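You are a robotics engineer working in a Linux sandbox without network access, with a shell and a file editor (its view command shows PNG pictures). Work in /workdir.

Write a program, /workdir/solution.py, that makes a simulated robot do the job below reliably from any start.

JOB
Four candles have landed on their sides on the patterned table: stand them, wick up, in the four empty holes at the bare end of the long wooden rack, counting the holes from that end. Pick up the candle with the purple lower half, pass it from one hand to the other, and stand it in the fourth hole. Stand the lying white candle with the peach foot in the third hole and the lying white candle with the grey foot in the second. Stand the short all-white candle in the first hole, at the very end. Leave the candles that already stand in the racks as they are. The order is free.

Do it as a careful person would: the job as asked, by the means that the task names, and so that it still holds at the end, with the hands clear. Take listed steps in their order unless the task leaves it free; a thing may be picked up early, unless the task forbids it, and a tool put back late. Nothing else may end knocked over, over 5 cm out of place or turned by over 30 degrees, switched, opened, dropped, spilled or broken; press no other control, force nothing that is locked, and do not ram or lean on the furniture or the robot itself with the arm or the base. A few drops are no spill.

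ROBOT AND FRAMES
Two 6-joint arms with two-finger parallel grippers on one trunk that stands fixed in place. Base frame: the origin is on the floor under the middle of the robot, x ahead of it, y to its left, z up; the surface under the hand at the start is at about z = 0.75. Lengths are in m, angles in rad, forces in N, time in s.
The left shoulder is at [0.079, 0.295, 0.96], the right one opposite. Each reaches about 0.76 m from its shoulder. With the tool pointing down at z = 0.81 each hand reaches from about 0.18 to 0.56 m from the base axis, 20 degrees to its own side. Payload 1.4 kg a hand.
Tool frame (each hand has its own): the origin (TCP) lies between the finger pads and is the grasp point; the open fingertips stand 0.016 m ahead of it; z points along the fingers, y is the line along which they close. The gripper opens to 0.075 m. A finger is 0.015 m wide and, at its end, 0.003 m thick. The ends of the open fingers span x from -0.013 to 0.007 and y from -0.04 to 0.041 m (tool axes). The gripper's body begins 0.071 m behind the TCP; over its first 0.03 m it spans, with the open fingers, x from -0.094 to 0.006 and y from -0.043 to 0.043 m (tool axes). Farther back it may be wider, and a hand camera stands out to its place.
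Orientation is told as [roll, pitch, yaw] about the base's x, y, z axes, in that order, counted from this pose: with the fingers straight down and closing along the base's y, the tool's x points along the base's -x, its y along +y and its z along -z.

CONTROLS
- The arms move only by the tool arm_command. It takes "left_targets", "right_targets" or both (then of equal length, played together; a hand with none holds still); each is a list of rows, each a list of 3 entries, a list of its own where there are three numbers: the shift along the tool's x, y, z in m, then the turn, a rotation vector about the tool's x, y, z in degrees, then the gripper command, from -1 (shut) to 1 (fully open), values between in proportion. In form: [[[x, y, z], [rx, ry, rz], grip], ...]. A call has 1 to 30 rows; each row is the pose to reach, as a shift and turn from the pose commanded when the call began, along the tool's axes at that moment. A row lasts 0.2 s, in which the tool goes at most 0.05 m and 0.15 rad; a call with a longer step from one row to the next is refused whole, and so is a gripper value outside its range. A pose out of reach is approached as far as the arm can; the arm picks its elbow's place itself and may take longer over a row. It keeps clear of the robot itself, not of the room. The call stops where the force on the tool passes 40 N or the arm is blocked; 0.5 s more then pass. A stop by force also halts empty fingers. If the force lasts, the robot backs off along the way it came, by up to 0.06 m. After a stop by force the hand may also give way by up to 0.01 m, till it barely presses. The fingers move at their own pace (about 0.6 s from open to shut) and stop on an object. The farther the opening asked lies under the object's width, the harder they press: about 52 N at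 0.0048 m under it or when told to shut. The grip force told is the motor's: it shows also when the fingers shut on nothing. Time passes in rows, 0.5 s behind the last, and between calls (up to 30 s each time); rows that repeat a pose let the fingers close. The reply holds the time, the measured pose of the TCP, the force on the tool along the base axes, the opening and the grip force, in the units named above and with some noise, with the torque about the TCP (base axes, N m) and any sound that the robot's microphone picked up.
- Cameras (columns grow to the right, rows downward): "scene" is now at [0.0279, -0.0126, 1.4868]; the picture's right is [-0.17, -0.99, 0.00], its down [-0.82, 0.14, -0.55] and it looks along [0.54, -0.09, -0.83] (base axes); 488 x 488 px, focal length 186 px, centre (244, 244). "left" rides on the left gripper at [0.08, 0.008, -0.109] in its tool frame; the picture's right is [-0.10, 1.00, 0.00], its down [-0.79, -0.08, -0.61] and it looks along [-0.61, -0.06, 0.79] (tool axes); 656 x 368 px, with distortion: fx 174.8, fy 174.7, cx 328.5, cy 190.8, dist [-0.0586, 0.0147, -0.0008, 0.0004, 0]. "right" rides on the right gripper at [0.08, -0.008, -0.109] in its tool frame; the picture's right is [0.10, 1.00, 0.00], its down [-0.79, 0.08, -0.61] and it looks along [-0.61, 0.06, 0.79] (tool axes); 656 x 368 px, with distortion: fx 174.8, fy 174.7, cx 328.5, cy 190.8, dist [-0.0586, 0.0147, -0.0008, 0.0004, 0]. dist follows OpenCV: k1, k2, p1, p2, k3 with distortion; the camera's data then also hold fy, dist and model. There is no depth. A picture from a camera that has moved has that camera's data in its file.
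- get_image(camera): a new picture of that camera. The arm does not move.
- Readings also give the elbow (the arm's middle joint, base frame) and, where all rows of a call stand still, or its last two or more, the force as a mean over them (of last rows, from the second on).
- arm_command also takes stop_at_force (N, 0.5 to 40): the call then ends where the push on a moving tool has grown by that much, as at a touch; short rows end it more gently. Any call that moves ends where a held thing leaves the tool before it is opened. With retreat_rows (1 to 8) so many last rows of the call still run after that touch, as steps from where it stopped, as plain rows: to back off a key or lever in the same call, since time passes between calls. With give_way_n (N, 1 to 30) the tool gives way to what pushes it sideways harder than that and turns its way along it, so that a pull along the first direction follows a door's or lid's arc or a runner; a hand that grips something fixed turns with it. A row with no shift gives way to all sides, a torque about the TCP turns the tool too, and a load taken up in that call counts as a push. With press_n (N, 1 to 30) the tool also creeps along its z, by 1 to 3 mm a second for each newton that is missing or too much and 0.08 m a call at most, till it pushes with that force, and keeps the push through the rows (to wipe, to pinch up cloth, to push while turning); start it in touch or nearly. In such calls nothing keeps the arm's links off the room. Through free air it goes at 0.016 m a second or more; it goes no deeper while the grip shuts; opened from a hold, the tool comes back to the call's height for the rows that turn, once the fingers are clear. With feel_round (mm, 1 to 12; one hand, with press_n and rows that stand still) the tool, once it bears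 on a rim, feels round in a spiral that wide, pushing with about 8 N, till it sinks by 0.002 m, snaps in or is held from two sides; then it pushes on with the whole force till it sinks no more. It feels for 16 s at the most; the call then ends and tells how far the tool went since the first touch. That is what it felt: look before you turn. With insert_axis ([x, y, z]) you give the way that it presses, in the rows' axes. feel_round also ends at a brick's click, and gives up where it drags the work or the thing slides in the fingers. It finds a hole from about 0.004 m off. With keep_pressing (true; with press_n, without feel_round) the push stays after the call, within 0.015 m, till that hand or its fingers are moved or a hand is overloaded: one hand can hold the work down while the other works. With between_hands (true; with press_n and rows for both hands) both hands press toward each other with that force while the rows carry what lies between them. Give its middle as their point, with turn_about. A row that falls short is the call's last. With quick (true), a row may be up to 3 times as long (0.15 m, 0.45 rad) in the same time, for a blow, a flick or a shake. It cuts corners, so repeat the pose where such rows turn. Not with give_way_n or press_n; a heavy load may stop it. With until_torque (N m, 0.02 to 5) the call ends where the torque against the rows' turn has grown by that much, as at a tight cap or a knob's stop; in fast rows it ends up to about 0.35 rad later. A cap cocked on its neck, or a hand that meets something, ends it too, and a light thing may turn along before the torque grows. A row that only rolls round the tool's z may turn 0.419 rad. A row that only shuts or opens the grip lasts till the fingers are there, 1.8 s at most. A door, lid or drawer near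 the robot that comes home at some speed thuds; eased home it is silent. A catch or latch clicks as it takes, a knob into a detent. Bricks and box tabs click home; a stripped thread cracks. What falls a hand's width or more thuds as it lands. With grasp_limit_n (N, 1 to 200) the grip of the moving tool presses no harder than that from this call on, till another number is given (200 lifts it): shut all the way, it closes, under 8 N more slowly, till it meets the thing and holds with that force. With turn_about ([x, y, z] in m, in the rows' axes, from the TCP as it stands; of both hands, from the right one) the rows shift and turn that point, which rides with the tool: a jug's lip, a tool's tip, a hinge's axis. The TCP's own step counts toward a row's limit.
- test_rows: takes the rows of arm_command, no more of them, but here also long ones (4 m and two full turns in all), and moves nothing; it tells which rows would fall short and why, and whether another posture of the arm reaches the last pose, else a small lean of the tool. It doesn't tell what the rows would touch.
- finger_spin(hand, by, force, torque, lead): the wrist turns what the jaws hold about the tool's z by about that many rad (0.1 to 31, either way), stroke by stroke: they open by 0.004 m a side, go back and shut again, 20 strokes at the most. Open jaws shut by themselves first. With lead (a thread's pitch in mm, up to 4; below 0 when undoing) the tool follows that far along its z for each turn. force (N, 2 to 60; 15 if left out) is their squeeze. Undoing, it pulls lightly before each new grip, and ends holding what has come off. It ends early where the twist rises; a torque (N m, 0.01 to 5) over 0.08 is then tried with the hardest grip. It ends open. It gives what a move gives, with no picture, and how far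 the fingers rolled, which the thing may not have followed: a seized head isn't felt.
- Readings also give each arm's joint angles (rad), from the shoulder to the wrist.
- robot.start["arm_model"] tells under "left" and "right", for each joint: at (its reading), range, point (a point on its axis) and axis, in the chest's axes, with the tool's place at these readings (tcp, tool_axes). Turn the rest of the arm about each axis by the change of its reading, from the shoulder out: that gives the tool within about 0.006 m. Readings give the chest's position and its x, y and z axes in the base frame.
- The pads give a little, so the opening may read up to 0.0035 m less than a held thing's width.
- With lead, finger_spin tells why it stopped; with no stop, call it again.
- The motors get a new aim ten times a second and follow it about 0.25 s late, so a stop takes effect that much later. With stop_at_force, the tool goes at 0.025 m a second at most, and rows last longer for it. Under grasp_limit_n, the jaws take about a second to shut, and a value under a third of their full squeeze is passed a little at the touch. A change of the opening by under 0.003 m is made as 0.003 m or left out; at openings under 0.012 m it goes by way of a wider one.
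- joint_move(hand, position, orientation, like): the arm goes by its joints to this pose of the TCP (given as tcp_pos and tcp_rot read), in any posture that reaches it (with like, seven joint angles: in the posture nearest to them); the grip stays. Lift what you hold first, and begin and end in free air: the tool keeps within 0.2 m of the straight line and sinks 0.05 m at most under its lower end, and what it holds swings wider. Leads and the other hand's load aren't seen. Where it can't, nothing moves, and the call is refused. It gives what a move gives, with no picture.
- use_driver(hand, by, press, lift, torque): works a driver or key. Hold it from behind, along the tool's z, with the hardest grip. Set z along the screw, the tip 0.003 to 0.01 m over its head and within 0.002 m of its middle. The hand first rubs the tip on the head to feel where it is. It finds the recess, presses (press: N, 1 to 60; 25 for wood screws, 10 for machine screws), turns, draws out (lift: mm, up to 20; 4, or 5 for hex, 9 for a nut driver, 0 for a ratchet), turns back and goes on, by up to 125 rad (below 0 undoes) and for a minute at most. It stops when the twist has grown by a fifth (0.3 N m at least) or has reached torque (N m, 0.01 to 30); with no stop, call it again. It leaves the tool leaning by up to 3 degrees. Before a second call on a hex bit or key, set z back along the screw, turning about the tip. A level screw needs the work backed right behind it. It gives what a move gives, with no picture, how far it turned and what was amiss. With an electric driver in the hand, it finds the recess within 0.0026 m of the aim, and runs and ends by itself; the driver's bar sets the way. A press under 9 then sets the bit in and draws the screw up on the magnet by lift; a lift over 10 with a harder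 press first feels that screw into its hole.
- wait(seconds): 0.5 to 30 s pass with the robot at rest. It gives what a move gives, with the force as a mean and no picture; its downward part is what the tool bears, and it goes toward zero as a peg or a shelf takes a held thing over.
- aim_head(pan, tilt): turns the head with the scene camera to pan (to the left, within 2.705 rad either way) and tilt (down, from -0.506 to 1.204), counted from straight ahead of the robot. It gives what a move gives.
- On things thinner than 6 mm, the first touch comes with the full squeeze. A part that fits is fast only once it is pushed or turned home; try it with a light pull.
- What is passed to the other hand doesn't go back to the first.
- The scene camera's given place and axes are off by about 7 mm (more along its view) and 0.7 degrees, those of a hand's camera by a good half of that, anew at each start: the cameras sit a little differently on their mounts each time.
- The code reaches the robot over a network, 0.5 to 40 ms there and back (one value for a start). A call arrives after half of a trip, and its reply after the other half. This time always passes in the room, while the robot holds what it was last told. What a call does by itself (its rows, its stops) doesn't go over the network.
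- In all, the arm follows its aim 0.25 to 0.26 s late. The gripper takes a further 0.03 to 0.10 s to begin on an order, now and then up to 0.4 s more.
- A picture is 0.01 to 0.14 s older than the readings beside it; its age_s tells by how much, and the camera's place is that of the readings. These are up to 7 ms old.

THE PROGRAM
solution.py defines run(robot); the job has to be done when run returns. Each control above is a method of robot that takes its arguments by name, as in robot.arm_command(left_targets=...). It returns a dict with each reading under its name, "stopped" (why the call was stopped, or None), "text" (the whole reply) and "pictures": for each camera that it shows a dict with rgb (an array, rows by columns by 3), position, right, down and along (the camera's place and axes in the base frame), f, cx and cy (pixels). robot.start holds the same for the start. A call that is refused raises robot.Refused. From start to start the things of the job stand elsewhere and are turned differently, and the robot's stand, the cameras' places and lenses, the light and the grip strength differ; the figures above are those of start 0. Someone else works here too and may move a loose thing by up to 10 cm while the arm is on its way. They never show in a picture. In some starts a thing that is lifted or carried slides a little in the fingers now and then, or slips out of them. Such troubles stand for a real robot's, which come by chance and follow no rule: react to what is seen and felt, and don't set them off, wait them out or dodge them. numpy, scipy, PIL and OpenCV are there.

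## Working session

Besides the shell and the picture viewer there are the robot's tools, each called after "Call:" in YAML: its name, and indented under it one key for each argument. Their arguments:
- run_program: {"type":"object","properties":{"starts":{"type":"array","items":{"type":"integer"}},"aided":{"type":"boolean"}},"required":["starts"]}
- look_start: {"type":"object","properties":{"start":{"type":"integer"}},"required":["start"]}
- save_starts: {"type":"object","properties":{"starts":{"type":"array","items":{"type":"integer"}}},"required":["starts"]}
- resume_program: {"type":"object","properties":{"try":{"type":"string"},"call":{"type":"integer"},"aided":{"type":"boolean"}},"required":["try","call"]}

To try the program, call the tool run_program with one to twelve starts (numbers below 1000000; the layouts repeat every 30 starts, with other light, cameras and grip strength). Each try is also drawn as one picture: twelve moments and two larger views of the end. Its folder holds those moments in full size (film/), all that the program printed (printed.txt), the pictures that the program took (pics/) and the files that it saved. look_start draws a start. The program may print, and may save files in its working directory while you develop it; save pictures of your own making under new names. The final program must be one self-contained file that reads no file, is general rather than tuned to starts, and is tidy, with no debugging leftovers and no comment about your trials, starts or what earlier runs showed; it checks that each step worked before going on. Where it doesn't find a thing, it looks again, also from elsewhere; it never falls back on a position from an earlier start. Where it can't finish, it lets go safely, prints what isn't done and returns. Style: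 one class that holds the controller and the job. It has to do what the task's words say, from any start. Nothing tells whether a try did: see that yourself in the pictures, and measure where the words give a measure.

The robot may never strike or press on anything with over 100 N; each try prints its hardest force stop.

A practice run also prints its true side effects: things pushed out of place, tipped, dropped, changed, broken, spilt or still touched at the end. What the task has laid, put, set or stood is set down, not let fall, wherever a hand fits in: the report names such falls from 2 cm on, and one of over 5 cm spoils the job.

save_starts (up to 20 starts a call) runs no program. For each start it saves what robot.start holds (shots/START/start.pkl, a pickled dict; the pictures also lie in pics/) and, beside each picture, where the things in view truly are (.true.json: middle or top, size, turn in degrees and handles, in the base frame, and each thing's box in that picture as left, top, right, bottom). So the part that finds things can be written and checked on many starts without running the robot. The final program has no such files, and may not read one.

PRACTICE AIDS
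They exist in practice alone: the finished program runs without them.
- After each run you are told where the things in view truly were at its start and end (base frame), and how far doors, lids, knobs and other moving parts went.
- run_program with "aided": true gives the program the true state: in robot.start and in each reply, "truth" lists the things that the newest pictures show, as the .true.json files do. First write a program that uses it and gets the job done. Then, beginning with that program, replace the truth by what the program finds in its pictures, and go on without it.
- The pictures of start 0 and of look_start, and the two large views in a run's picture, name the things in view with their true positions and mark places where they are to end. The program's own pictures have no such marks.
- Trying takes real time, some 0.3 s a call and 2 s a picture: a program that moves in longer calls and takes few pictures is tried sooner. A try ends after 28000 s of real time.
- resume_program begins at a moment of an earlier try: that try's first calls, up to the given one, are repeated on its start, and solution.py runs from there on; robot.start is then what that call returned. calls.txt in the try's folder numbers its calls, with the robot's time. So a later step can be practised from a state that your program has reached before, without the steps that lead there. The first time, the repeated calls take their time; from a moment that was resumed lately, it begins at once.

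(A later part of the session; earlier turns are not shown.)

```bash
cd /workdir; ls; ls dev runs; cat dev/p1_vision.py
```

```text
dev
pics
runs
shots
solution.py
start0
v
dev:
base.py
kin.py
loc0.py
mont.py
p1_vision.py
side.py
summ.py
t_lying.py
vis0.py
zoom.py

runs:
002_start0
003_start4
004_start4
005_start4
006_start4
007_start4
007_start7
"""Stands four fallen candles in the four end holes of a wooden rack.

The head camera maps the patterned tablecloth once. Every picture of a hand camera is then
registered against that map (near the rack: against the rack), which tells where the hand truly
is. All poses are (position, rotation matrix) in the frame of that map unless they are called
readings or commands. A candle's pose is (middle of its foot, unit vector from foot to wick).
"""
import itertools
from types import SimpleNamespace

import cv2
import numpy as np
from scipy import ndimage
from scipy.spatial.transform import Rotation

TABLE_Z = 0.75
UP = np.array([0.0, 0.0, 1.0])
FINGERS_DOWN = np.diag([-1.0, 1.0, -1.0])
SIDE = {"left": 1, "right": -1}
OTHER = {"left": "right", "right": "left"}

# Candles: length of the wax, colour bands as (colour, upper end) and hole, counted from 0.
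RADIUS = 0.011
TIP_LENGTH = 0.024
CANDLES = {
    "short": SimpleNamespace(length=0.162, bands=[], hole=0),
    "grey": SimpleNamespace(length=0.214, bands=[("grey", 0.062)], hole=1),
    "peach": SimpleNamespace(length=0.214, bands=[("peach", 0.071)], hole=2),
    "purple": SimpleNamespace(length=0.216, bands=[("purple", 0.072), ("lilac", 0.156)], hole=3),
}

# The rack's frame: origin on its top face, in the middle beside the first hole; x runs along it.
RACK_HEIGHT = 0.047
RACK_HALF_WIDTH = 0.035
RACK_END = -0.039
RACK_TOP_Z = TABLE_Z + RACK_HEIGHT
HOLE_RADIUS = 0.012
HOLE_DEPTH = 0.024
HOLE_PITCH = 0.05
HOLE_STAGGER = 0.015

# The part of the table that is mapped, and the size of the map's cells.
MAP_FROM = np.array([0.1, -0.7])
MAP_TO = np.array([1.1, 0.7])
CELL = 0.002


# ---------------------------------------------------------------- geometry

def turn(vector):
    return Rotation.from_rotvec(vector).as_matrix()


def turn_vector(matrix):
    return Rotation.from_matrix(matrix).as_rotvec()


def norm(v):
    return np.sqrt(np.sum(np.square(v), axis=-1))


def unit(v):
    return v / np.maximum(norm(v), 1e-9)[..., None]


def dot(a, b):
    return np.sum(a * b, axis=-1)


def level(yaw):
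    """The horizontal unit vector(s) at this heading."""
    return np.stack([np.cos(yaw), np.sin(yaw), np.zeros_like(yaw)], -1)


def heading(v):
    return np.arctan2(v[1], v[0])


def ramp(x, zero, one):
    return np.clip((x - zero) / (one - zero), 0, 1)


def segment_distance(points, a, b):
    t = np.clip(dot(points - a, b - a) / dot(b - a, b - a), 0, 1)
    return norm(points - a - t[..., None] * (b - a))


def box_distance(points, low, high):
    out = np.maximum(np.subtract(low, points), np.subtract(points, high))
    return norm(np.maximum(out, 0)) + np.minimum(out.max(-1), 0)


def climb(score, start, steps, rounds=4):
    """Pattern search for the highest batch score, halving the steps each round."""
    moves = np.array(list(itertools.product((0, -1, 1), repeat=len(start)))) * steps
    best = np.array(start, float)
    for halving in range(rounds):
        for _ in range(6):
            values = score(best + moves / 2 ** halving)
            k = int(np.argmax(values))
            best = best + moves[k] / 2 ** halving
            if k == 0:
                break
    return best, float(values[k])


# ---------------------------------------------------------------- pictures

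def sample(image, pixels):
    """Bilinear look-up at (column, row) places; zero outside the image."""
    shape = pixels.shape[:-1]
    count = int(np.prod(shape))
    flat = np.zeros((count // 1024 * 1024 + 1024, 2), np.float32)
    flat[:count] = np.clip(pixels.reshape(-1, 2), -9, 9999)
    out = cv2.remap(image, flat.reshape(-1, 1024, 2), None, cv2.INTER_LINEAR)
    return out.reshape((-1,) + image.shape[2:])[:count].reshape(shape + image.shape[2:])


def make_view(picture):
    axes = np.array([picture["right"], picture["down"], picture["along"]]).T
    rgb = cv2.GaussianBlur(picture["rgb"].astype(np.float32), (0, 0), 0.6)
    return SimpleNamespace(
        rgb=rgb, p=np.array(picture["position"], float), R=Rotation.from_matrix(axes).as_matrix(),
        focal=np.array([picture["f"], picture.get("fy", picture["f"])]),
        centre=np.array([picture["cx"], picture["cy"]]) - 0.5,
        dist=np.array(picture.get("dist", np.zeros(5)), float),
        free=np.pad(np.ones(np.subtract(rgb.shape[:2], 4), np.float32), 2))


def project(view, points):
    q = (points - view.p) @ view.R
    x, y = np.moveaxis(np.clip(q[..., :2] / np.maximum(q[..., 2:], 1e-3), -4, 4), -1, 0)
    k1, k2, p1, p2, k3 = view.dist
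    r2 = x * x + y * y
    k = 1 + r2 * (k1 + r2 * (k2 + r2 * k3))
    bent = np.stack([x * k + 2 * p1 * x * y + p2 * (r2 + 2 * x * x),
                     y * k + p1 * (r2 + 2 * y * y) + 2 * p2 * x * y], -1)
    return bent * view.focal + view.centre


def camera_rays(view, pixels):
    bent = ((pixels - view.centre) / view.focal).reshape(-1, 1, 2)
    xy = cv2.undistortPointsIter(bent, np.eye(3), view.dist, None, None, (3, 30, 1e-9))[:, 0]
    return unit(np.c_[xy, np.ones(len(xy))])


def hide(view, corners, margin):
    """Marks the convex body with these corners as blocking the view."""
    hull = cv2.convexHull(np.round(project(view, corners)).astype(np.int32))
    cv2.fillConvexPoly(view.free, hull, 0)
    cv2.polylines(view.free, [hull], True, 0, 2 * margin + 1)


def table_pixels(view, reach):
    """Every other pixel that looks at the table within reach, with its ray in camera axes."""
    rows, columns = view.free.shape
    pixels = np.mgrid[0:columns:2, 0:rows:2].reshape(2, -1).T
    rays = camera_rays(view, pixels)
    fall = -(rays @ view.R[2])
    keep = (fall > max(0.2, (view.p[2] - TABLE_Z) / reach)) & (view.free[pixels[:, 1], pixels[:, 0]] > 0)
    return pixels[keep], rays[keep]


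def tealness(rgb):
    cool = (rgb[..., 1] + rgb[..., 2]) / 2
    return (cool - rgb[..., 0]) / (cool + rgb[..., 0] + 10)


def balance(view, reach):
    """Takes the cloth's white and teal as the picture's colour references."""
    pixels, _ = table_pixels(view, reach)
    if len(pixels) < 200:
        pixels = np.argwhere(view.free > 0)[::5, ::-1]
    teal, light = tealness(view.rgb), view.rgb.mean(2)
    lit = light > 0.25 * np.percentile(light, 90)
    near_teal = cv2.dilate(((teal > 0.1) & lit).astype(np.uint8), np.ones((13, 13))) > 0
    on_cloth = (near_teal & lit)[pixels[:, 1], pixels[:, 0]]
    if on_cloth.sum() > 100:
        pixels = pixels[on_cloth]
    colours = view.rgb[pixels[:, 1], pixels[:, 0]]
    darkest = colours.min(1)
    view.white = np.median(colours[darkest >= np.percentile(darkest, 80)], axis=0) + 1
    view.colour = (view.rgb * (200 / view.white)).astype(np.float32)
    view.full_teal = max(0.08, np.percentile(tealness(colours * (200 / view.white)), 90))


def shades(view, colour):
    """Lightness (white is 1), teal (the cloth's is 1), and the red and blue cast against green."""
    r, g, b = np.moveaxis(colour + 5, -1, 0)
    return SimpleNamespace(light=colour.mean(-1) / 200, teal=tealness(colour) / view.full_teal,
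                           red=(r - g) / (r + g), blue=(b - g) / (b + g))


def woodness(s):
    return ramp(-s.blue, 0.015, 0.04) * ramp(s.red, -0.02, 0.0) * ramp(s.red + s.blue, 0.06, 0.02)


# ---------------------------------------------------------------- the cloth

def cloth_pattern(view):
    """The pattern (0 white, 1 teal) and where the picture has the cloth's colours at all."""
    s = shades(view, view.colour)
    fits = (s.light > 0.25) & (s.light + s.teal > 0.5) & (s.teal > -0.15) & (s.teal < 1.6)
    return np.clip(s.teal, 0, 1).astype(np.float32), fits & (np.abs(s.blue) < 0.06)


def plane_grid(low, high, z, cell):
    x, y = np.meshgrid(np.arange(low[0], high[0], cell), np.arange(low[1], high[1], cell))
    return np.stack([x, y, np.full_like(x, z)], -1)


def map_cloth(view):
    """The pattern, its slopes and its validity over the table, from blurred to sharp."""
    pixels = project(view, plane_grid(MAP_FROM, MAP_TO, TABLE_Z, CELL))
    pattern, fits = cloth_pattern(view)
    pattern, fits = sample(pattern, pixels), sample(fits.astype(np.float32), pixels) > 0.99
    valid = fits.copy()
    for tone in (pattern > 0.7, pattern < 0.3):
        valid &= ndimage.distance_transform_edt(~(fits & tone)) * CELL < 0.025
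    layers = []
    for blur in (3.0, 1.7, 0.8):
        smooth = cv2.GaussianBlur(pattern, (0, 0), blur)
        dy, dx = np.gradient(smooth, CELL)
        layers.append(np.dstack([smooth, dx, dy, valid]).astype(np.float32))
    return layers


def register_on_cloth(view, cloth, pivot, spread):
    """Corrects the view's pose by the pattern, trying turns of up to spread degrees about the
    pivot. Leaves the view alone and returns False if the pattern doesn't match."""
    pixels, rays = table_pixels(view, 0.6)
    pattern, fits = cloth_pattern(view)
    keep = cv2.erode(fits.astype(np.uint8), np.ones((5, 5)))[pixels[:, 1], pixels[:, 0]] > 0
    if keep.sum() < 1500:
        return False
    rays, seen = rays[keep], pattern[pixels[keep, 1], pixels[keep, 0]]
    few = slice(None, None, len(rays) // 1500)

    def look_up(p, R, part, layer):
        d = rays[part] @ R.T
        d *= (TABLE_Z - p[2]) / np.minimum(d[:, 2:], -0.02)
        return sample(cloth[layer], ((p + d)[:, :2] - MAP_FROM) / CELL), d

    def match(pose, layer):
        m, _ = look_up(*pose, few, layer)
        return np.mean(m[:, 3] * (m[:, 0] - 0.45) * (seen[few] - 0.45))

    def refine(pose, part, layers):
        p, R = pose
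        for layer in layers:
            m, d = look_up(p, R, part, layer)
            error = m[:, 0] - seen[part]
            slope = np.c_[m[:, 1:3], dot(m[:, 1:3], d[:, :2]) / max(p[2] - TABLE_Z, 0.01)]
            J = np.c_[slope, np.cross(d, slope)]
            weight = (m[:, 3] > 0.99) / (1 + (error / 0.35) ** 2) ** 2
            normal = J.T @ (J * weight[:, None]) + np.diag([1e3] * 3 + [10] * 3)
            step = -1.3 * np.linalg.solve(normal, J.T @ (weight * error))
            p, R = p + step[:3], turn(step[3:]) @ R
        return p, R

    angles = np.radians(np.arange(-spread, spread + 1, 2))
    turns = turn(list(itertools.product(angles, repeat=3)))
    guesses = [(pivot + Q @ (view.p - pivot), Q @ view.R) for Q in turns]
    guesses.sort(key=lambda pose: -match(pose, 0))
    guesses = [refine(pose, few, [0] * 6 + [1] * 4) for pose in guesses[:spread + 2]]
    p, R = refine(max(guesses, key=lambda pose: match(pose, 2)), slice(None), [1] * 2 + [2] * 8)
    m, _ = look_up(p, R, slice(None), 2)
    valid = m[:, 3] > 0.99
    view.match = np.corrcoef(m[valid, 0], seen[valid])[0, 1] if valid.sum() > 1000 else 0
    if not view.match > 0.75:
        return False
    view.p, view.R = p, R
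    return True


# ---------------------------------------------------------------- candles in pictures

def colour_misfit(name, s, body_light):
    """0 where the shades could be this colour of wax, up to 1 where they cannot."""
    tinted = ramp(np.abs(s.blue), 0.03, 0.06) + ramp(s.red, 0.035, 0.07)
    darker = s.light / body_light
    if name == "white":
        misfit = tinted + ramp(s.teal, 0.15, 0.5) + ramp(darker, 0.8, 0.55)
    elif name == "grey":
        misfit = tinted + ramp(s.teal, 0.45, 0.75) + ramp(darker, 0.82, 0.95)
    elif name == "peach":
        misfit = ramp(s.red + 0.5 * s.blue, 0.05, 0.015) + ramp(s.blue, 0.0, 0.04)
    elif name == "lilac":
        misfit = ramp(s.blue, 0.05, 0.015) + ramp(s.red, 0.015, -0.01) + ramp(s.red - s.blue, 0, 0.04)
    else:
        misfit = ramp(s.blue, 0.15, 0.08) + ramp(s.red, 0.04, 0.0) + ramp(s.red - s.blue, 0, 0.04)
    return np.minimum(misfit + ramp(s.light, 0.3, 0.2), 1)


def candle_score(view, name, foot, axis, upto=None, colour_weight=1.0):
    """How well each of a batch of poses fits the picture: outline contrast less wrong colour.
    What is hidden counts for nothing. About 0.3 is a clear match, below 0.1 none."""
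    kind = CANDLES[name]
    foot, axis = np.atleast_2d(foot)[:, None], np.atleast_2d(axis)[:, None]
    along = np.arange(0.003, upto or kind.length, 0.004)
    into_tip = ramp(along, kind.length - TIP_LENGTH, kind.length)
    radius = (RADIUS * (1 - into_tip ** 2.2))[:, None]
    offset = view.p - foot
    height = dot(offset, axis)[..., None]
    toward, distance = unit(offset - height * axis), norm(offset - height * axis)[..., None]
    across = np.cross(axis, toward)
    middle = foot + along[:, None] * axis
    pixel = np.maximum((middle - view.p) @ view.R[:, 2], 0.02)[..., None] / view.focal[0]

    def contrast(inner, outer):
        a, b = project(view, inner), project(view, outer)
        first, second = sample(view.colour, a), sample(view.colour, b)
        step = norm(first - second) / (norm(first + second) / 2 + 40)
        return (step / (step + 0.1) - 0.3) * sample(view.free, a) * sample(view.free, b)

    tangent = middle + toward * radius ** 2 / distance
    half = radius * np.sqrt(np.maximum(1 - (radius / distance) ** 2, 0))
    total = 0
    for side in (across, -across):
        total += contrast(tangent + side * (half - pixel), tangent + side * (half + pixel)).sum(1) / 2
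    angles = np.linspace(-1, 1, 7)[:, None]
    rim = foot + (RADIUS - 0.0005) * (np.sin(angles) * across + np.cos(angles) * toward * np.sign(height))
    total += contrast(rim + axis * pixel[:, :1], rim - axis * pixel[:, :1]).sum(1) * 0.6

    inside = project(view, middle + np.array([-0.5, 0, 0.5])[:, None, None, None] * across * radius)
    colours, free = sample(view.colour, inside), sample(view.free, inside)
    body = along > (kind.bands[0][1] if kind.bands else 0)
    body_light = (colours.mean(-1) * free)[..., body].sum((0, 2)) / 200 + 0.9
    body_light /= free[..., body].sum((0, 2)) + 1
    lower = 0
    for colour, upper in kind.bands + [("white", kind.length)]:
        band = (along > lower) & (along <= upper)
        misfit = colour_misfit(colour, shades(view, colours[:, :, band]), body_light[:, None])
        total -= colour_weight * (misfit * free[..., band]).mean(0).sum(1)
        lower = upper
    return total / len(along)


def fit_lying(view, name, foot, axis):
    """The best-fitting pose of a lying candle close to the given one, and its score."""
    half = CANDLES[name].length / 2
    middle = np.r_[(foot + half * axis)[:2], TABLE_Z + RADIUS]
    yaw = heading(axis)

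    def pose(x):
        axes = level(yaw + x[:, 2])
        return middle + x[:, :1] * level(yaw) + x[:, 1:2] * level(yaw + np.pi / 2) - half * axes, axes

    def score(x):
        return candle_score(view, name, *pose(x))

    best, _ = climb(score, np.zeros(3), [0.006, 0.003, 0.03], 2)
    slides = best + np.outer(np.arange(-0.02, 0.02, 0.001), [1, 0, 0])
    best, value = climb(score, slides[np.argmax(score(slides))], [0.001, 0.001, 0.01], 3)
    foot, axis = pose(best[None])
    return SimpleNamespace(foot=foot[0], axis=axis[0], score=value)


def find_lying(view, name, low, high, taken=()):
    """Searches a rectangle of the table for a lying candle, away from the segments taken."""
    kind, cell = CANDLES[name], 0.003
    low, high = np.subtract(low, 0.12), np.add(high, 0.12)
    grid = plane_grid(low, high, TABLE_Z + RADIUS, cell)
    pixels = project(view, grid)
    s, free = shades(view, sample(view.colour, pixels)), sample(view.free, pixels)
    blocked = sum(segment_distance(grid, *ends) < RADIUS for ends in taken)
    bands = kind.bands + [("white", kind.length - 0.008)]
    fits = [((0.3 - colour_misfit(colour, s, 0.95) - blocked) * free).astype(np.float32) for colour, _ in bands]
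    beside = (np.clip(s.teal, 0, 1) * free).astype(np.float32)
    size = int(kind.length / 2 / cell) + 3
    offsets = plane_grid([-size] * 2, [size + 0.5] * 2, 0, 1.0) * cell
    best, best_yaw = np.full(free.shape, -np.inf), np.zeros(free.shape)
    for yaw in np.radians(np.arange(0, 360 if kind.bands else 180, 4)):
        along = offsets @ level(yaw) + kind.length / 2
        across = np.abs(offsets @ level(yaw + np.pi / 2))
        flanks = ((along > 0) & (along < kind.length) & (np.abs(across - 0.02) < 0.004)).astype(np.float32)
        core = ramp(across, 0.008, 0.005) * (along > 0) * (along <= bands[-1][1])
        value, lower = 0.25 * np.minimum(cv2.filter2D(beside, -1, flanks / flanks.sum()), 0.4), 0
        for fit, (_, upper) in zip(fits, bands):
            value += cv2.filter2D(fit, -1, (core * (along > lower) * (along <= upper) / core.sum()))
            lower = upper
        best_yaw[value > best] = yaw
        best = np.maximum(best, value)
    best[box_distance(grid[..., :2], low + 0.12, high - 0.12) > 0] = -np.inf
    found = []
    for _ in range(4):
        peak = np.unravel_index(np.argmax(best), best.shape)
        for axis in (level(best_yaw[peak]), -level(best_yaw[peak])):
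            fit = fit_lying(view, name, grid[peak] - axis * kind.length / 2, axis)
            middle = fit.foot + fit.axis * kind.length / 2
            if any(segment_distance(middle, *ends) < RADIUS for ends in taken):
                fit.score = -1
            found.append(fit)
        best[norm(grid - grid[peak]) < 0.02] = -np.inf
    view.found = found
    return max(found, key=lambda fit: fit.score)
```

```bash
cd /workdir; cat dev/base.py; cat dev/kin.py; cat solution.py; cat dev/t_lying.py; cat dev/mont.py
```

```text
import numpy as np, pickle, time, sys
sys.path.insert(0,'/workdir/dev')
from scipy.spatial.transform import Rotation as Rot
np.set_printoptions(precision=4,suppress=True,linewidth=200)
def rot(v): return Rot.from_rotvec(v).as_matrix()
D=np.diag([-1.,1,-1])
def tool(yaw,pitch): return rot([0,0,np.radians(yaw)])@rot([0,-np.radians(pitch),0])@D
class B:
    def __init__(s,robot):
        s.robot=robot; s.r=robot.start; s.grip={h:(1 if s.r[h+'_grip_width']>0.05 else -1) for h in ['left','right']}; s.log=[]
        s.cmd={h:s.pose(h) for h in s.grip}; s.moves=[]
    def pose(s,h):
        return np.array(s.r[h+'_tcp_pos']), Rot.from_euler('xyz',s.r[h+'_tcp_rot']).as_matrix()@D
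    def move(s,h,p=None,R=None,grip=None,step=0.03,hold=0,**kw):
        p0,R0=s.cmd[h]
        p=p0 if p is None else np.array(p); R=R0 if R is None else R
        if grip is not None: s.grip[h]=grip
        d=R0.T@(p-p0); w=Rot.from_matrix(R0.T@R).as_rotvec()
        n=int(max(1,np.ceil(np.linalg.norm(d)/step),np.ceil(np.linalg.norm(w)/0.12)))
        rows=[[(d*i/n).tolist(),np.degrees(w*i/n).tolist(),s.grip[h]] for i in range(1,n+1)]
        rows+=rows[-1:]*hold
        s.r=s.robot.arm_command(**{h+'_targets':rows},**kw)
        s.cmd[h]=(p,R) if not s.r['stopped'] else s.pose(h)
        s.moves.append((h,p,R,{k:v for k,v in s.r.items() if k not in('pictures','truth')}))
        s.show(h,p,R)
    def show(s,h,p,R):
        p1,R1=s.pose(h)
        print(s.r['time_s'],h,p1,'err',((p1-p)*1000).round(1),np.degrees(Rot.from_matrix(R1@R.T).as_rotvec()).round(1),'F',s.r[h+'_contact_force'],'w',s.r[h+'_grip_width'],s.r[h+'_finger_force'],s.r['stopped'],{k:v for k,v in s.r.items() if k not in s.robot.start and 'allow' not in k and 'mean' not in k})
    def pic(s,c,tag=''):
        r=s.robot.get_image(camera=c)
        s.log.append(dict(cam=c,tag=tag,pic=r['pictures'][c],truth=r.get('truth'),r={k:v for k,v in s.r.items() if k!='pictures'}))
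        s.truth={t['name']:t for t in r.get('truth') or []}
        return r['pictures'][c]
    def save(s): pickle.dump(s.log,open('log.pkl','wb')); pickle.dump(s.moves,open('moves.pkl','wb'))
import numpy as np, pickle
from scipy.spatial.transform import Rotation as Rot
def rot(v):
    return Rot.from_rotvec(v).as_matrix()
class Arm:
    def __init__(s, m, chest):
        k=[0,1,3,4,5,6]
        s.at=np.array(m['at'])[k]; s.rng=np.array(m['range'])[k]
        s.pt=np.array(m['point'])[k]+chest; s.ax=np.array(m['axis'])[k]
        s.ax/=np.linalg.norm(s.ax,axis=1)[:,None]
        s.tcp=np.array(m['tcp'])+chest; s.R=Rot.from_matrix(np.array(m['tool_axes']).T).as_matrix()
    def fk(s,q):
        R=np.eye(3); t=np.zeros(3); P=[];A=[]
        Rs=rot(s.ax*(q-s.at)[:,None])
        for i in range(6):
            P.append(R@s.pt[i]+t); A.append(R@s.ax[i])
            t=R@(s.pt[i]-Rs[i]@s.pt[i])+t; R=R@Rs[i]
        return R@s.tcp+t,R@s.R,np.array(P),np.array(A)
    def ik(s,p,R,q=None,margin=0.03):
        q=s.at.copy() if q is None else q.copy()
        for it in range(100):
            p0,R0,P,A=s.fk(q)
            e=np.r_[p-p0,0.2*Rot.from_matrix(R@R0.T).as_rotvec()]
            if np.linalg.norm(e)<1e-4: return q
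            J=np.vstack([np.cross(A,p0-P).T,0.2*A.T])
            dq=np.linalg.solve(J.T@J+1e-4*np.eye(6),J.T@e)
            dq*=min(1,0.3/np.abs(dq).max())
            q=np.clip(q+dq,s.rng[:,0]+margin,s.rng[:,1]-margin)
        return None
D=np.diag([-1.,1,-1])
def tool(yaw,pitch):
    # pitch: 0 = down, positive = fingers pointing forward
    return rot([0,0,yaw])@rot([0,-pitch,0])@D
if __name__=='__main__':
    d=pickle.load(open('shots/0/start.pkl','rb'))
    arms={h:Arm(d['arm_model'][h],np.array([0,0,.96])) for h in ['left','right']}
    np.set_printoptions(precision=2,suppress=True)
    for x in [0.33,0.37,0.40,0.42,0.46,0.5]:
        for y in [0.05,0,-0.05,-0.1,-0.2,-0.3]:
            best=None;q=None
            for a in range(-40,61,2):
                q2=arms['right'].ik(np.array([x,y,0.766]),tool(0,-np.radians(a)),q)
                if q2 is not None and q2[2]>0.35: best=(a,q2); q=q2
            print(x,y,best)
    for x in [0.482,0.562]:
        for y in [-0.13,0,0.12]:
          for yaw in [0,20,40,60]:
            print(x,y,yaw,[arms['right'].ik(np.array([x,y,0.87]),tool(np.radians(yaw),np.radians(90-a))) for a in (10,20,30)])
import numpy as np, pickle, time, sys
sys.path.insert(0,'/workdir/dev')
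from scipy.spatial.transform import Rotation as Rot
np.set_printoptions(precision=4,suppress=True,linewidth=200)
def rot(v): return Rot.from_rotvec(v).as_matrix()
D=np.diag([-1.,1,-1])
def tool(yaw,pitch): return rot([0,0,np.radians(yaw)])@rot([0,-np.radians(pitch),0])@D
class B:
    def __init__(s,robot):
        s.robot=robot; s.r=robot.start; s.grip={h:(1 if s.r[h+'_grip_width']>0.05 else -1) for h in ['left','right']}; s.log=[]
        s.cmd={h:s.pose(h) for h in s.grip}; s.moves=[]
    def pose(s,h):
        return np.array(s.r[h+'_tcp_pos']), Rot.from_euler('xyz',s.r[h+'_tcp_rot']).as_matrix()@D
    def move(s,h,p=None,R=None,grip=None,step=0.03,hold=0,**kw):
        p0,R0=s.cmd[h]
        p=p0 if p is None else np.array(p); R=R0 if R is None else R
        if grip is not None: s.grip[h]=grip
        d=R0.T@(p-p0); w=Rot.from_matrix(R0.T@R).as_rotvec()
        n=int(max(1,np.ceil(np.linalg.norm(d)/step),np.ceil(np.linalg.norm(w)/0.12)))
        rows=[[(d*i/n).tolist(),np.degrees(w*i/n).tolist(),s.grip[h]] for i in range(1,n+1)]
        rows+=rows[-1:]*hold
        s.r=s.robot.arm_command(**{h+'_targets':rows},**kw)
        s.cmd[h]=(p,R) if not s.r['stopped'] else s.pose(h)
        s.moves.append((h,p,R,{k:v for k,v in s.r.items() if k not in('pictures','truth')}))
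        s.show(h,p,R)
    def show(s,h,p,R):
        p1,R1=s.pose(h)
        print(s.r['time_s'],h,p1,'err',((p1-p)*1000).round(1),np.degrees(Rot.from_matrix(R1@R.T).as_rotvec()).round(1),'F',s.r[h+'_contact_force'],'w',s.r[h+'_grip_width'],s.r[h+'_finger_force'],s.r['stopped'],{k:v for k,v in s.r.items() if k not in s.robot.start and 'allow' not in k and 'mean' not in k})
    def pic(s,c,tag=''):
        r=s.robot.get_image(camera=c)
        s.log.append(dict(cam=c,tag=tag,pic=r['pictures'][c],truth=r.get('truth'),r={k:v for k,v in s.r.items() if k!='pictures'}))
        s.truth={t['name']:t for t in r.get('truth') or []}
        return r['pictures'][c]
    def save(s): pickle.dump(s.log,open('log.pkl','wb')); pickle.dump(s.moves,open('moves.pkl','wb'))
def run(robot):
    s=B(robot); T={t['name']:t for t in robot.start['truth']}
    s.move('left',[0.25,0.45,1.0],tool(0,0))
    s.move('right',[0.25,-0.45,1.0],tool(0,0))
    s.r=robot.aim_head(pan=0,tilt=1.0); s.pic('scene','survey')
    c=np.array(T['short candle']['centre']); foot=c-[0.0865,0,0]
    a=20; L=0.072
    g=foot+[L,0,0.006]
    R=tool(0,-a)
    def tr():
        t=s.truth.get('short candle'); print('   ',t['centre'],t['tilt'],t['yaw'],t['foot_top_z']); return t
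    s.move('right',g+[0,0,0.15],tool(0,0)); s.pic('right','high')
    for k in range(3):
        s.move('right',g+[0,0,0.04],R,grip=0.4); s.pic('right','pre2')
        s.move('right',g+[0,0,0.02],R,grip=0.4); s.pic('right','pre3'); t=tr()
        if np.linalg.norm(c-t['centre'])<0.002: break
        c=np.array(t['centre']); yw=(t['yaw']%180)-90; R=tool(yw,-a); g=c+rot([0,0,np.radians(yw)])@[L-0.0865,0,0.006]
    s.move('right',g+[0,0,-0.004],R)
    s.move('right',grip=-1); s.pic('right','shut'); tr()
    s.move('right',g+[0,0,0.02],R); s.pic('right','lift0'); tr()
    s.move('right',g+[-0.01,0,0.08],tool(0,-5)); s.pic('right','lift'); tr()
    if s.r['right_grip_width']<0.01: return s.save()
    s.move('right',g+[0.06,-0.03,0.2],tool(25,60)); s.pic('right','up'); tr()
    h=np.array(T['last free rack hole']['top']); h[2]=0.797
    R=tool(25,90-a)
    s.move('right',h+[0,0,L+0.03],R); s.pic('right','hover'); tr()
    s.move('left',h+[-0.16,0.1,0.15],tool(-30,60),grip=-1); s.pic('left','obs')
    s.move('left',h+[-0.07,0.06,0.11],tool(-35,60)); s.pic('left','obs'); s.pic('scene')
    p=h+[0,0,L+0.02]
    for i in range(4):
        s.move('right',p,R); s.pic('right','hover'); t=tr(); s.pic('left','obs')
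        p=p+np.r_[(h-t['centre'])[:2]*0.7,-0.003]
    for i in range(12):
        p=p-[0,0,0.003]
        s.move('right',p,R); s.pic('right','ins'); tr(); s.pic('left','obs')
    s.r=robot.arm_command(right_targets=[[[0,0,0],[0,0,0],-1]]*2,press_n=6,feel_round=6,insert_axis=(R.T@[0,0,-1]).tolist())
    s.show('right',p,R); s.pic('right','ins'); tr(); s.pic('left','obs')
    s.save()
import sys,pickle,json,time
exec(open('dev/p1_vision.py').read())
np.set_printoptions(precision=3,suppress=True,linewidth=200)
TN={'short':'short candle','grey':'grey dipped candle','peach':'peach dipped candle','purple':'lilac dipped candle'}
for s in range(20):
    d=pickle.load(open(f'shots/{s}/start.pkl','rb'))
    T={}
    for c in ['scene','left','right']:
        for t in json.load(open(f'shots/{s}/pics/000_{c}.true.json'))['things']: T[t['name']]=t
    for c in ['scene','left','right']:
        t0=time.time()
        v=make_view(d['pictures'][c])
        if c=='scene': balance(v,1.3); cloth=map_cloth(v); ok=1
        else:
            v.free[165:,190:470]=0
            balance(v,0.6); register_on_cloth(v,cloth,np.array(d[c+'_tcp_pos']),6); ok=v.match
        out=f'{s} {c[0]} {ok:.2f} {v.white.round()} {v.full_teal:.2f} '; taken=[]
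        for n in ['purple','peach','grey','short']:
            f=find_lying(v,n,[0.2,-0.5],[0.7,0.5],taken); L=CANDLES[n].length
            if f.score>0.1: taken.append((f.foot,f.foot+L*f.axis))
            t=T[TN[n]]; e=(f.foot-(np.array(t['centre'])-[t['size'][2]/2,0,0]))*1000
            alt=max([g.score for g in v.found if norm(g.foot+g.axis*L/2-f.foot-f.axis*L/2)>0.04]+[-1]); rev=max([g.score for g in v.found if g.axis@f.axis<-0.9]+[-1])
            out+=f'| {e[0]:4.0f} {e[1]:4.0f} {np.degrees(heading(f.axis)):4.0f} {f.score:.2f} ({alt:.2f},{rev:.2f})'
        print(out,round(time.time()-t0,1))
import sys,glob,cv2,numpy as np
run=sys.argv[1]; sel=sys.argv[2] if len(sys.argv)>2 else ':'; cols=int(sys.argv[3]) if len(sys.argv)>3 else 3; sc=float(sys.argv[4]) if len(sys.argv)>4 else 1
d=sorted(glob.glob(f'runs/{run}*'))[0]
fs=[f for f in sorted(glob.glob(d+'/pics/*.png')) if '/000_' not in f]
if ':' in sel: fs=eval(f'fs[{sel}]')
else: fs=[f for n in sel.split(',') for f in fs if int(f.split('/')[-1].split('_')[0])==int(n)]
ims=[]
for f in fs:
    im=cv2.imread(f)
    if im.shape[1]==488: im=cv2.resize(im[130:314,80:408],(656,368),interpolation=cv2.INTER_CUBIC)
    im=cv2.resize(im,None,fx=sc,fy=sc,interpolation=cv2.INTER_CUBIC if sc>1 else cv2.INTER_AREA)
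    cv2.putText(im,f.split('/')[-1][:-4],(3,im.shape[0]-6),0,0.5,(0,255,255),1); ims.append(im)
while len(ims)%cols: ims.append(ims[0]*0)
cv2.imwrite('v/a.png',np.vstack([np.hstack(ims[i:i+cols]) for i in range(0,len(ims),cols)]))
```

View /workdir/start0/pics/000_scene.png

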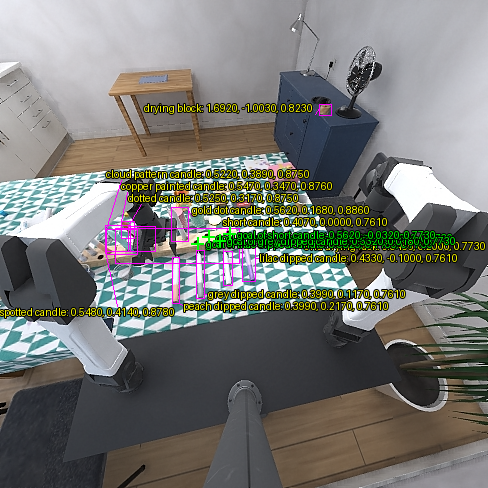

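```bash
cd /workdir; ls runs/007_start7/pics | head -60; python dev/mont.py 007_start7 0:12 3 0.8; cat dev/loc0.py; cat dev/vis0.py | head -80
```

```text
000_left.json
000_left.png
000_right.json
000_right.png
000_scene.json
000_scene.png
005_scene.json
005_scene.png
007_right.json
007_right.png
009_right.json
009_right.png
012_right.json
012_right.png
015_right.json
015_right.png
017_right.json
017_right.png
019_right.json
019_right.png
022_right.json
022_right.png
024_right.json
024_right.png
027_left.json
027_left.png
029_left.json
029_left.png
030_scene.json
030_scene.png
032_right.json
032_right.png
033_left.json
033_left.png
035_right.json
035_right.png
036_left.json
036_left.png
038_right.json
038_right.png
039_left.json
039_left.png
041_right.json
041_right.png
042_left.json
042_left.png
044_right.json
044_right.png
045_left.json
045_left.png
047_right.json
047_right.png
048_left.json
048_left.png
051_right.json
051_right.png
052_left.json
052_left.png
054_right.json
054_right.png
from vis0 import *
def cloth_signal(v,mask):
    """-1 white, +1 teal, plus where that looks like cloth"""
    lum=v.rgb.mean(2); 
    bright=np.percentile(lum[mask],85)
    m=mask&(lum>0.3*bright)
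    t=v.teal[m]
    hi=np.percentile(t,90); lo=np.median(v.teal[m&(lum>0.85*bright)&(v.teal>-0.06)])
    sig=(v.teal-lo)/(hi-lo)
    ok=m&(sig>-0.2)&(sig<1.6)
    return np.clip(sig,0,1).astype(np.float32),ok
class Map:
    def __init__(s,v):
        s.v=v; s.cell=0.002; s.o=np.array([1.1,0.7])
        G=grid(0.75); uv=v.project(G)
        m=np.zeros(v.teal.shape,np.uint8); cv2.fillConvexPoly(m,v.project(np.array([[0.15,-.7,.75],[1.1,-.7,.75],[1.1,.7,.75],[.15,.7,.75]])).astype(np.int32),1)
        sig,ok=cloth_signal(v,m>0)
        s.sig=cv2.GaussianBlur(sample(sig,uv),(0,0),0.8); ok=sample(ok.astype(np.float32),uv)>0.99
        near=lambda b:ndimage.distance_transform_edt(~b)*s.cell<0.025
        s.ok=(ok&near(ok&(s.sig>0.7))&near(ok&(s.sig<0.3))).astype(np.float32)
        s.lv={}
        for sg in (3,1.5,0):
            im=cv2.GaussianBlur(s.sig,(0,0),sg) if sg else s.sig
            gx,gy=np.gradient(im,-s.cell)
            s.lv[sg]=np.dstack([im,gx,gy,s.ok])
    def at(s,P,sg): return sample(s.lv[sg],((s.o-P[...,:2])/s.cell)[...,::-1])
    def locate(s,v,pivot,search=True):
        H,W=v.teal.shape
        uv=np.mgrid[2:W-2:2,1:H-1:2].reshape(2,-1).T
        d=v.local_rays(uv); dw=d@v.R.T
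        dist=(TABLE_Z-v.p[2])/np.minimum(dw[:,2],-1e-6)
        keep=(dist<0.6)&(dw[:,2]<-0.2)
        m=np.zeros((H,W),np.uint8); m[uv[keep,1],uv[keep,0]]=1; m=cv2.dilate(m,np.ones((3,3)))>0
        sig,ok=cloth_signal(v,m); ok=cv2.erode(ok.astype(np.uint8),np.ones((5,5)))>0
        keep&=ok[uv[:,1],uv[:,0]]
        uv=uv[keep]; d=d[keep]; val=sig[uv[:,1],uv[:,0]]
        def hit(p,R,d):
            dw=d@R.T; t=(TABLE_Z-p[2])/np.minimum(dw[:,2:],-0.02); return p+dw*t,dw,t
        def score(p,R,k,sg):
            m=s.at(hit(p,R,d[k])[0],sg); return np.mean(m[:,3]*(m[:,0]-0.45)*(val[k]-0.45))
        def refine(p,R,k,levels):
            for sg in levels:
                P,dw,t=hit(p,R,d[k]); m=s.at(P,sg)
                w=m[:,3]>0.99
                e=m[:,0]-val[k]
                g=np.c_[m[:,1:3],-(m[:,1]*dw[:,0]+m[:,2]*dw[:,1])/np.minimum(dw[:,2],-0.02)]
                J=np.c_[g,np.cross(dw*t,g)]
                w=w/(1+(e/0.35)**2)**2
                A=J.T@(J*w[:,None])+np.diag([1e3]*3+[10]*3)
                x=-1.3*np.linalg.solve(A,J.T@(w*e)); p=p+x[:3]; R=rot(x[3:])@R
            return p,R
        k=slice(None,None,max(1,len(d)//1500))
        c=[]
        for w in itertools.product(np.radians([-6,-4,-2,0,2,4,6]),repeat=3):
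            Q=rot(w); p=pivot+Q@(v.p-pivot); R=Q@v.R; c.append((score(p,R,k,3),p,R))
        c.sort(key=lambda a:-a[0])
        c=[refine(p,R,k,[3]*6+[1.5]*4) for _,p,R in c[:6]]
        sc=[score(p,R,k,0) for p,R in c]
        p,R=refine(*c[int(np.argmax(sc))],slice(None),[1.5]*2+[0]*8)
        m=s.at(hit(p,R,d)[0],0); w=m[:,3]>0.99
        return p,R,np.corrcoef(m[w,0],val[w])[0,1],w.sum(),sc
if __name__=='__main__':
    import sys,glob
    log=pickle.load(open(glob.glob(f'runs/{sys.argv[1]}*')[0]+'/log.pkl','rb'))
    M=Map(View(log[0]['pic']))
    G=grid(0.75,x=(0.1,0.9),y=(-0.6,0.6)); ims=[]
    for l in log:
        if l['cam']=='scene': continue
        v=View(l['pic']); tcp=np.array(l['r'][l['cam']+'_tcp_pos']); t=time.time()
        p,R,c,n,sc=M.locate(v,tcp)
        Q=R@v.R.T
        print(l['cam'],l['tag'],'tcp err',((p+Q@(tcp-v.p)-tcp)*1000).round(1),'rot',np.degrees(rotvec(Q)).round(2),round(c,2),n,np.round(sc,2),round(time.time()-t,2))
        v.p,v.R=p,R
        im=sample(v.rgb,v.project(G))[...,::-1].copy(); e=cv2.Canny((M.at(G,0)[...,0]*255).astype(np.uint8),100,200)>0; im[e]=(0,0,255); ims.append(im)
    cv2.imwrite('v/a.png',np.vstack([np.hstack([ims[i] for i in (0,2,6)]),np.hstack([ims[i] for i in (7,9,10)])]).astype(np.uint8))
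import numpy as np, cv2, pickle, time, itertools
from scipy.spatial.transform import Rotation as Rot
from scipy import ndimage
np.set_printoptions(precision=4,suppress=True,linewidth=200)
TABLE_Z=0.75
def rot(v): return Rot.from_rotvec(v).as_matrix()
def rotvec(R): return Rot.from_matrix(R).as_rotvec()
def sample(img,uv):
    uv=np.asarray(uv,np.float32); shp=uv.shape[:-1]; n=int(np.prod(shp))
    flat=np.zeros((-(-n//1024)*1024,2),np.float32); flat[:n]=uv.reshape(-1,2)
    out=cv2.remap(img,flat.reshape(-1,1024,2),None,cv2.INTER_LINEAR,borderMode=cv2.BORDER_CONSTANT)
    return out.reshape((-1,)+img.shape[2:])[:n].reshape(shp+img.shape[2:])
class View:
    def __init__(s,pic):
        s.rgb=pic['rgb'].astype(np.float32)
        s.p=np.array(pic['position'],float)
        s.R=Rot.from_matrix(np.array([pic['right'],pic['down'],pic['along']]).T).as_matrix()
        s.f=np.array([pic['f'],pic.get('fy',pic['f'])]); s.c=np.array([pic['cx'],pic['cy']])-0.5
        s.dist=np.array(pic.get('dist',np.zeros(5)),float)
        r,g,b=np.moveaxis(cv2.GaussianBlur(s.rgb,(0,0),0.6),2,0)
        s.teal=((g+b)/2-r)/((g+b)/2+r+10)
    def project(s,P):
        q=(P-s.p)@s.R; z=np.maximum(q[...,2],1e-3); x=np.clip(q[...,0]/z,-5,5); y=np.clip(q[...,1]/z,-5,5)
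        k1,k2,p1,p2,k3=s.dist; r2=x*x+y*y; k=1+r2*(k1+r2*(k2+r2*k3))
        return np.stack([x*k+2*p1*x*y+p2*(r2+2*x*x),y*k+p1*(r2+2*y*y)+2*p2*x*y],-1)*s.f+s.c
    def local_rays(s,uv):
        xy=cv2.undistortPointsIter(((np.asarray(uv,float)-s.c)/s.f).reshape(-1,1,2),np.eye(3),s.dist,None,None,(3,30,1e-9))[:,0]
        d=np.c_[xy,np.ones(len(xy))]; return d/np.linalg.norm(d,axis=1)[:,None]
    def on_plane(s,uv,z):
        d=s.local_rays(uv)@s.R.T; return s.p+d*((z-s.p[2])/d[:,2:])
def grid(z,cell=0.002,x=(0.1,1.1),y=(-0.7,0.7)):
    X,Y=np.meshgrid(np.arange(x[1],x[0],-cell),np.arange(y[1],y[0],-cell),indexing='ij')
    return np.stack([X,Y,X*0+z],-1)
if __name__=='__main__':
    log=pickle.load(open('runs/003_start4/log.pkl','rb'))
    G=grid(0.75,x=(0.1,0.9),y=(-0.6,0.6))
    ims=[]
    for i in [0,1,3,10,12,14]:
        v=View(log[i]['pic']); ims.append(sample(v.rgb,v.project(G))[...,::-1])
    cv2.imwrite('v/a.png',np.vstack([np.hstack(ims[:3]),np.hstack(ims[3:])]))
```

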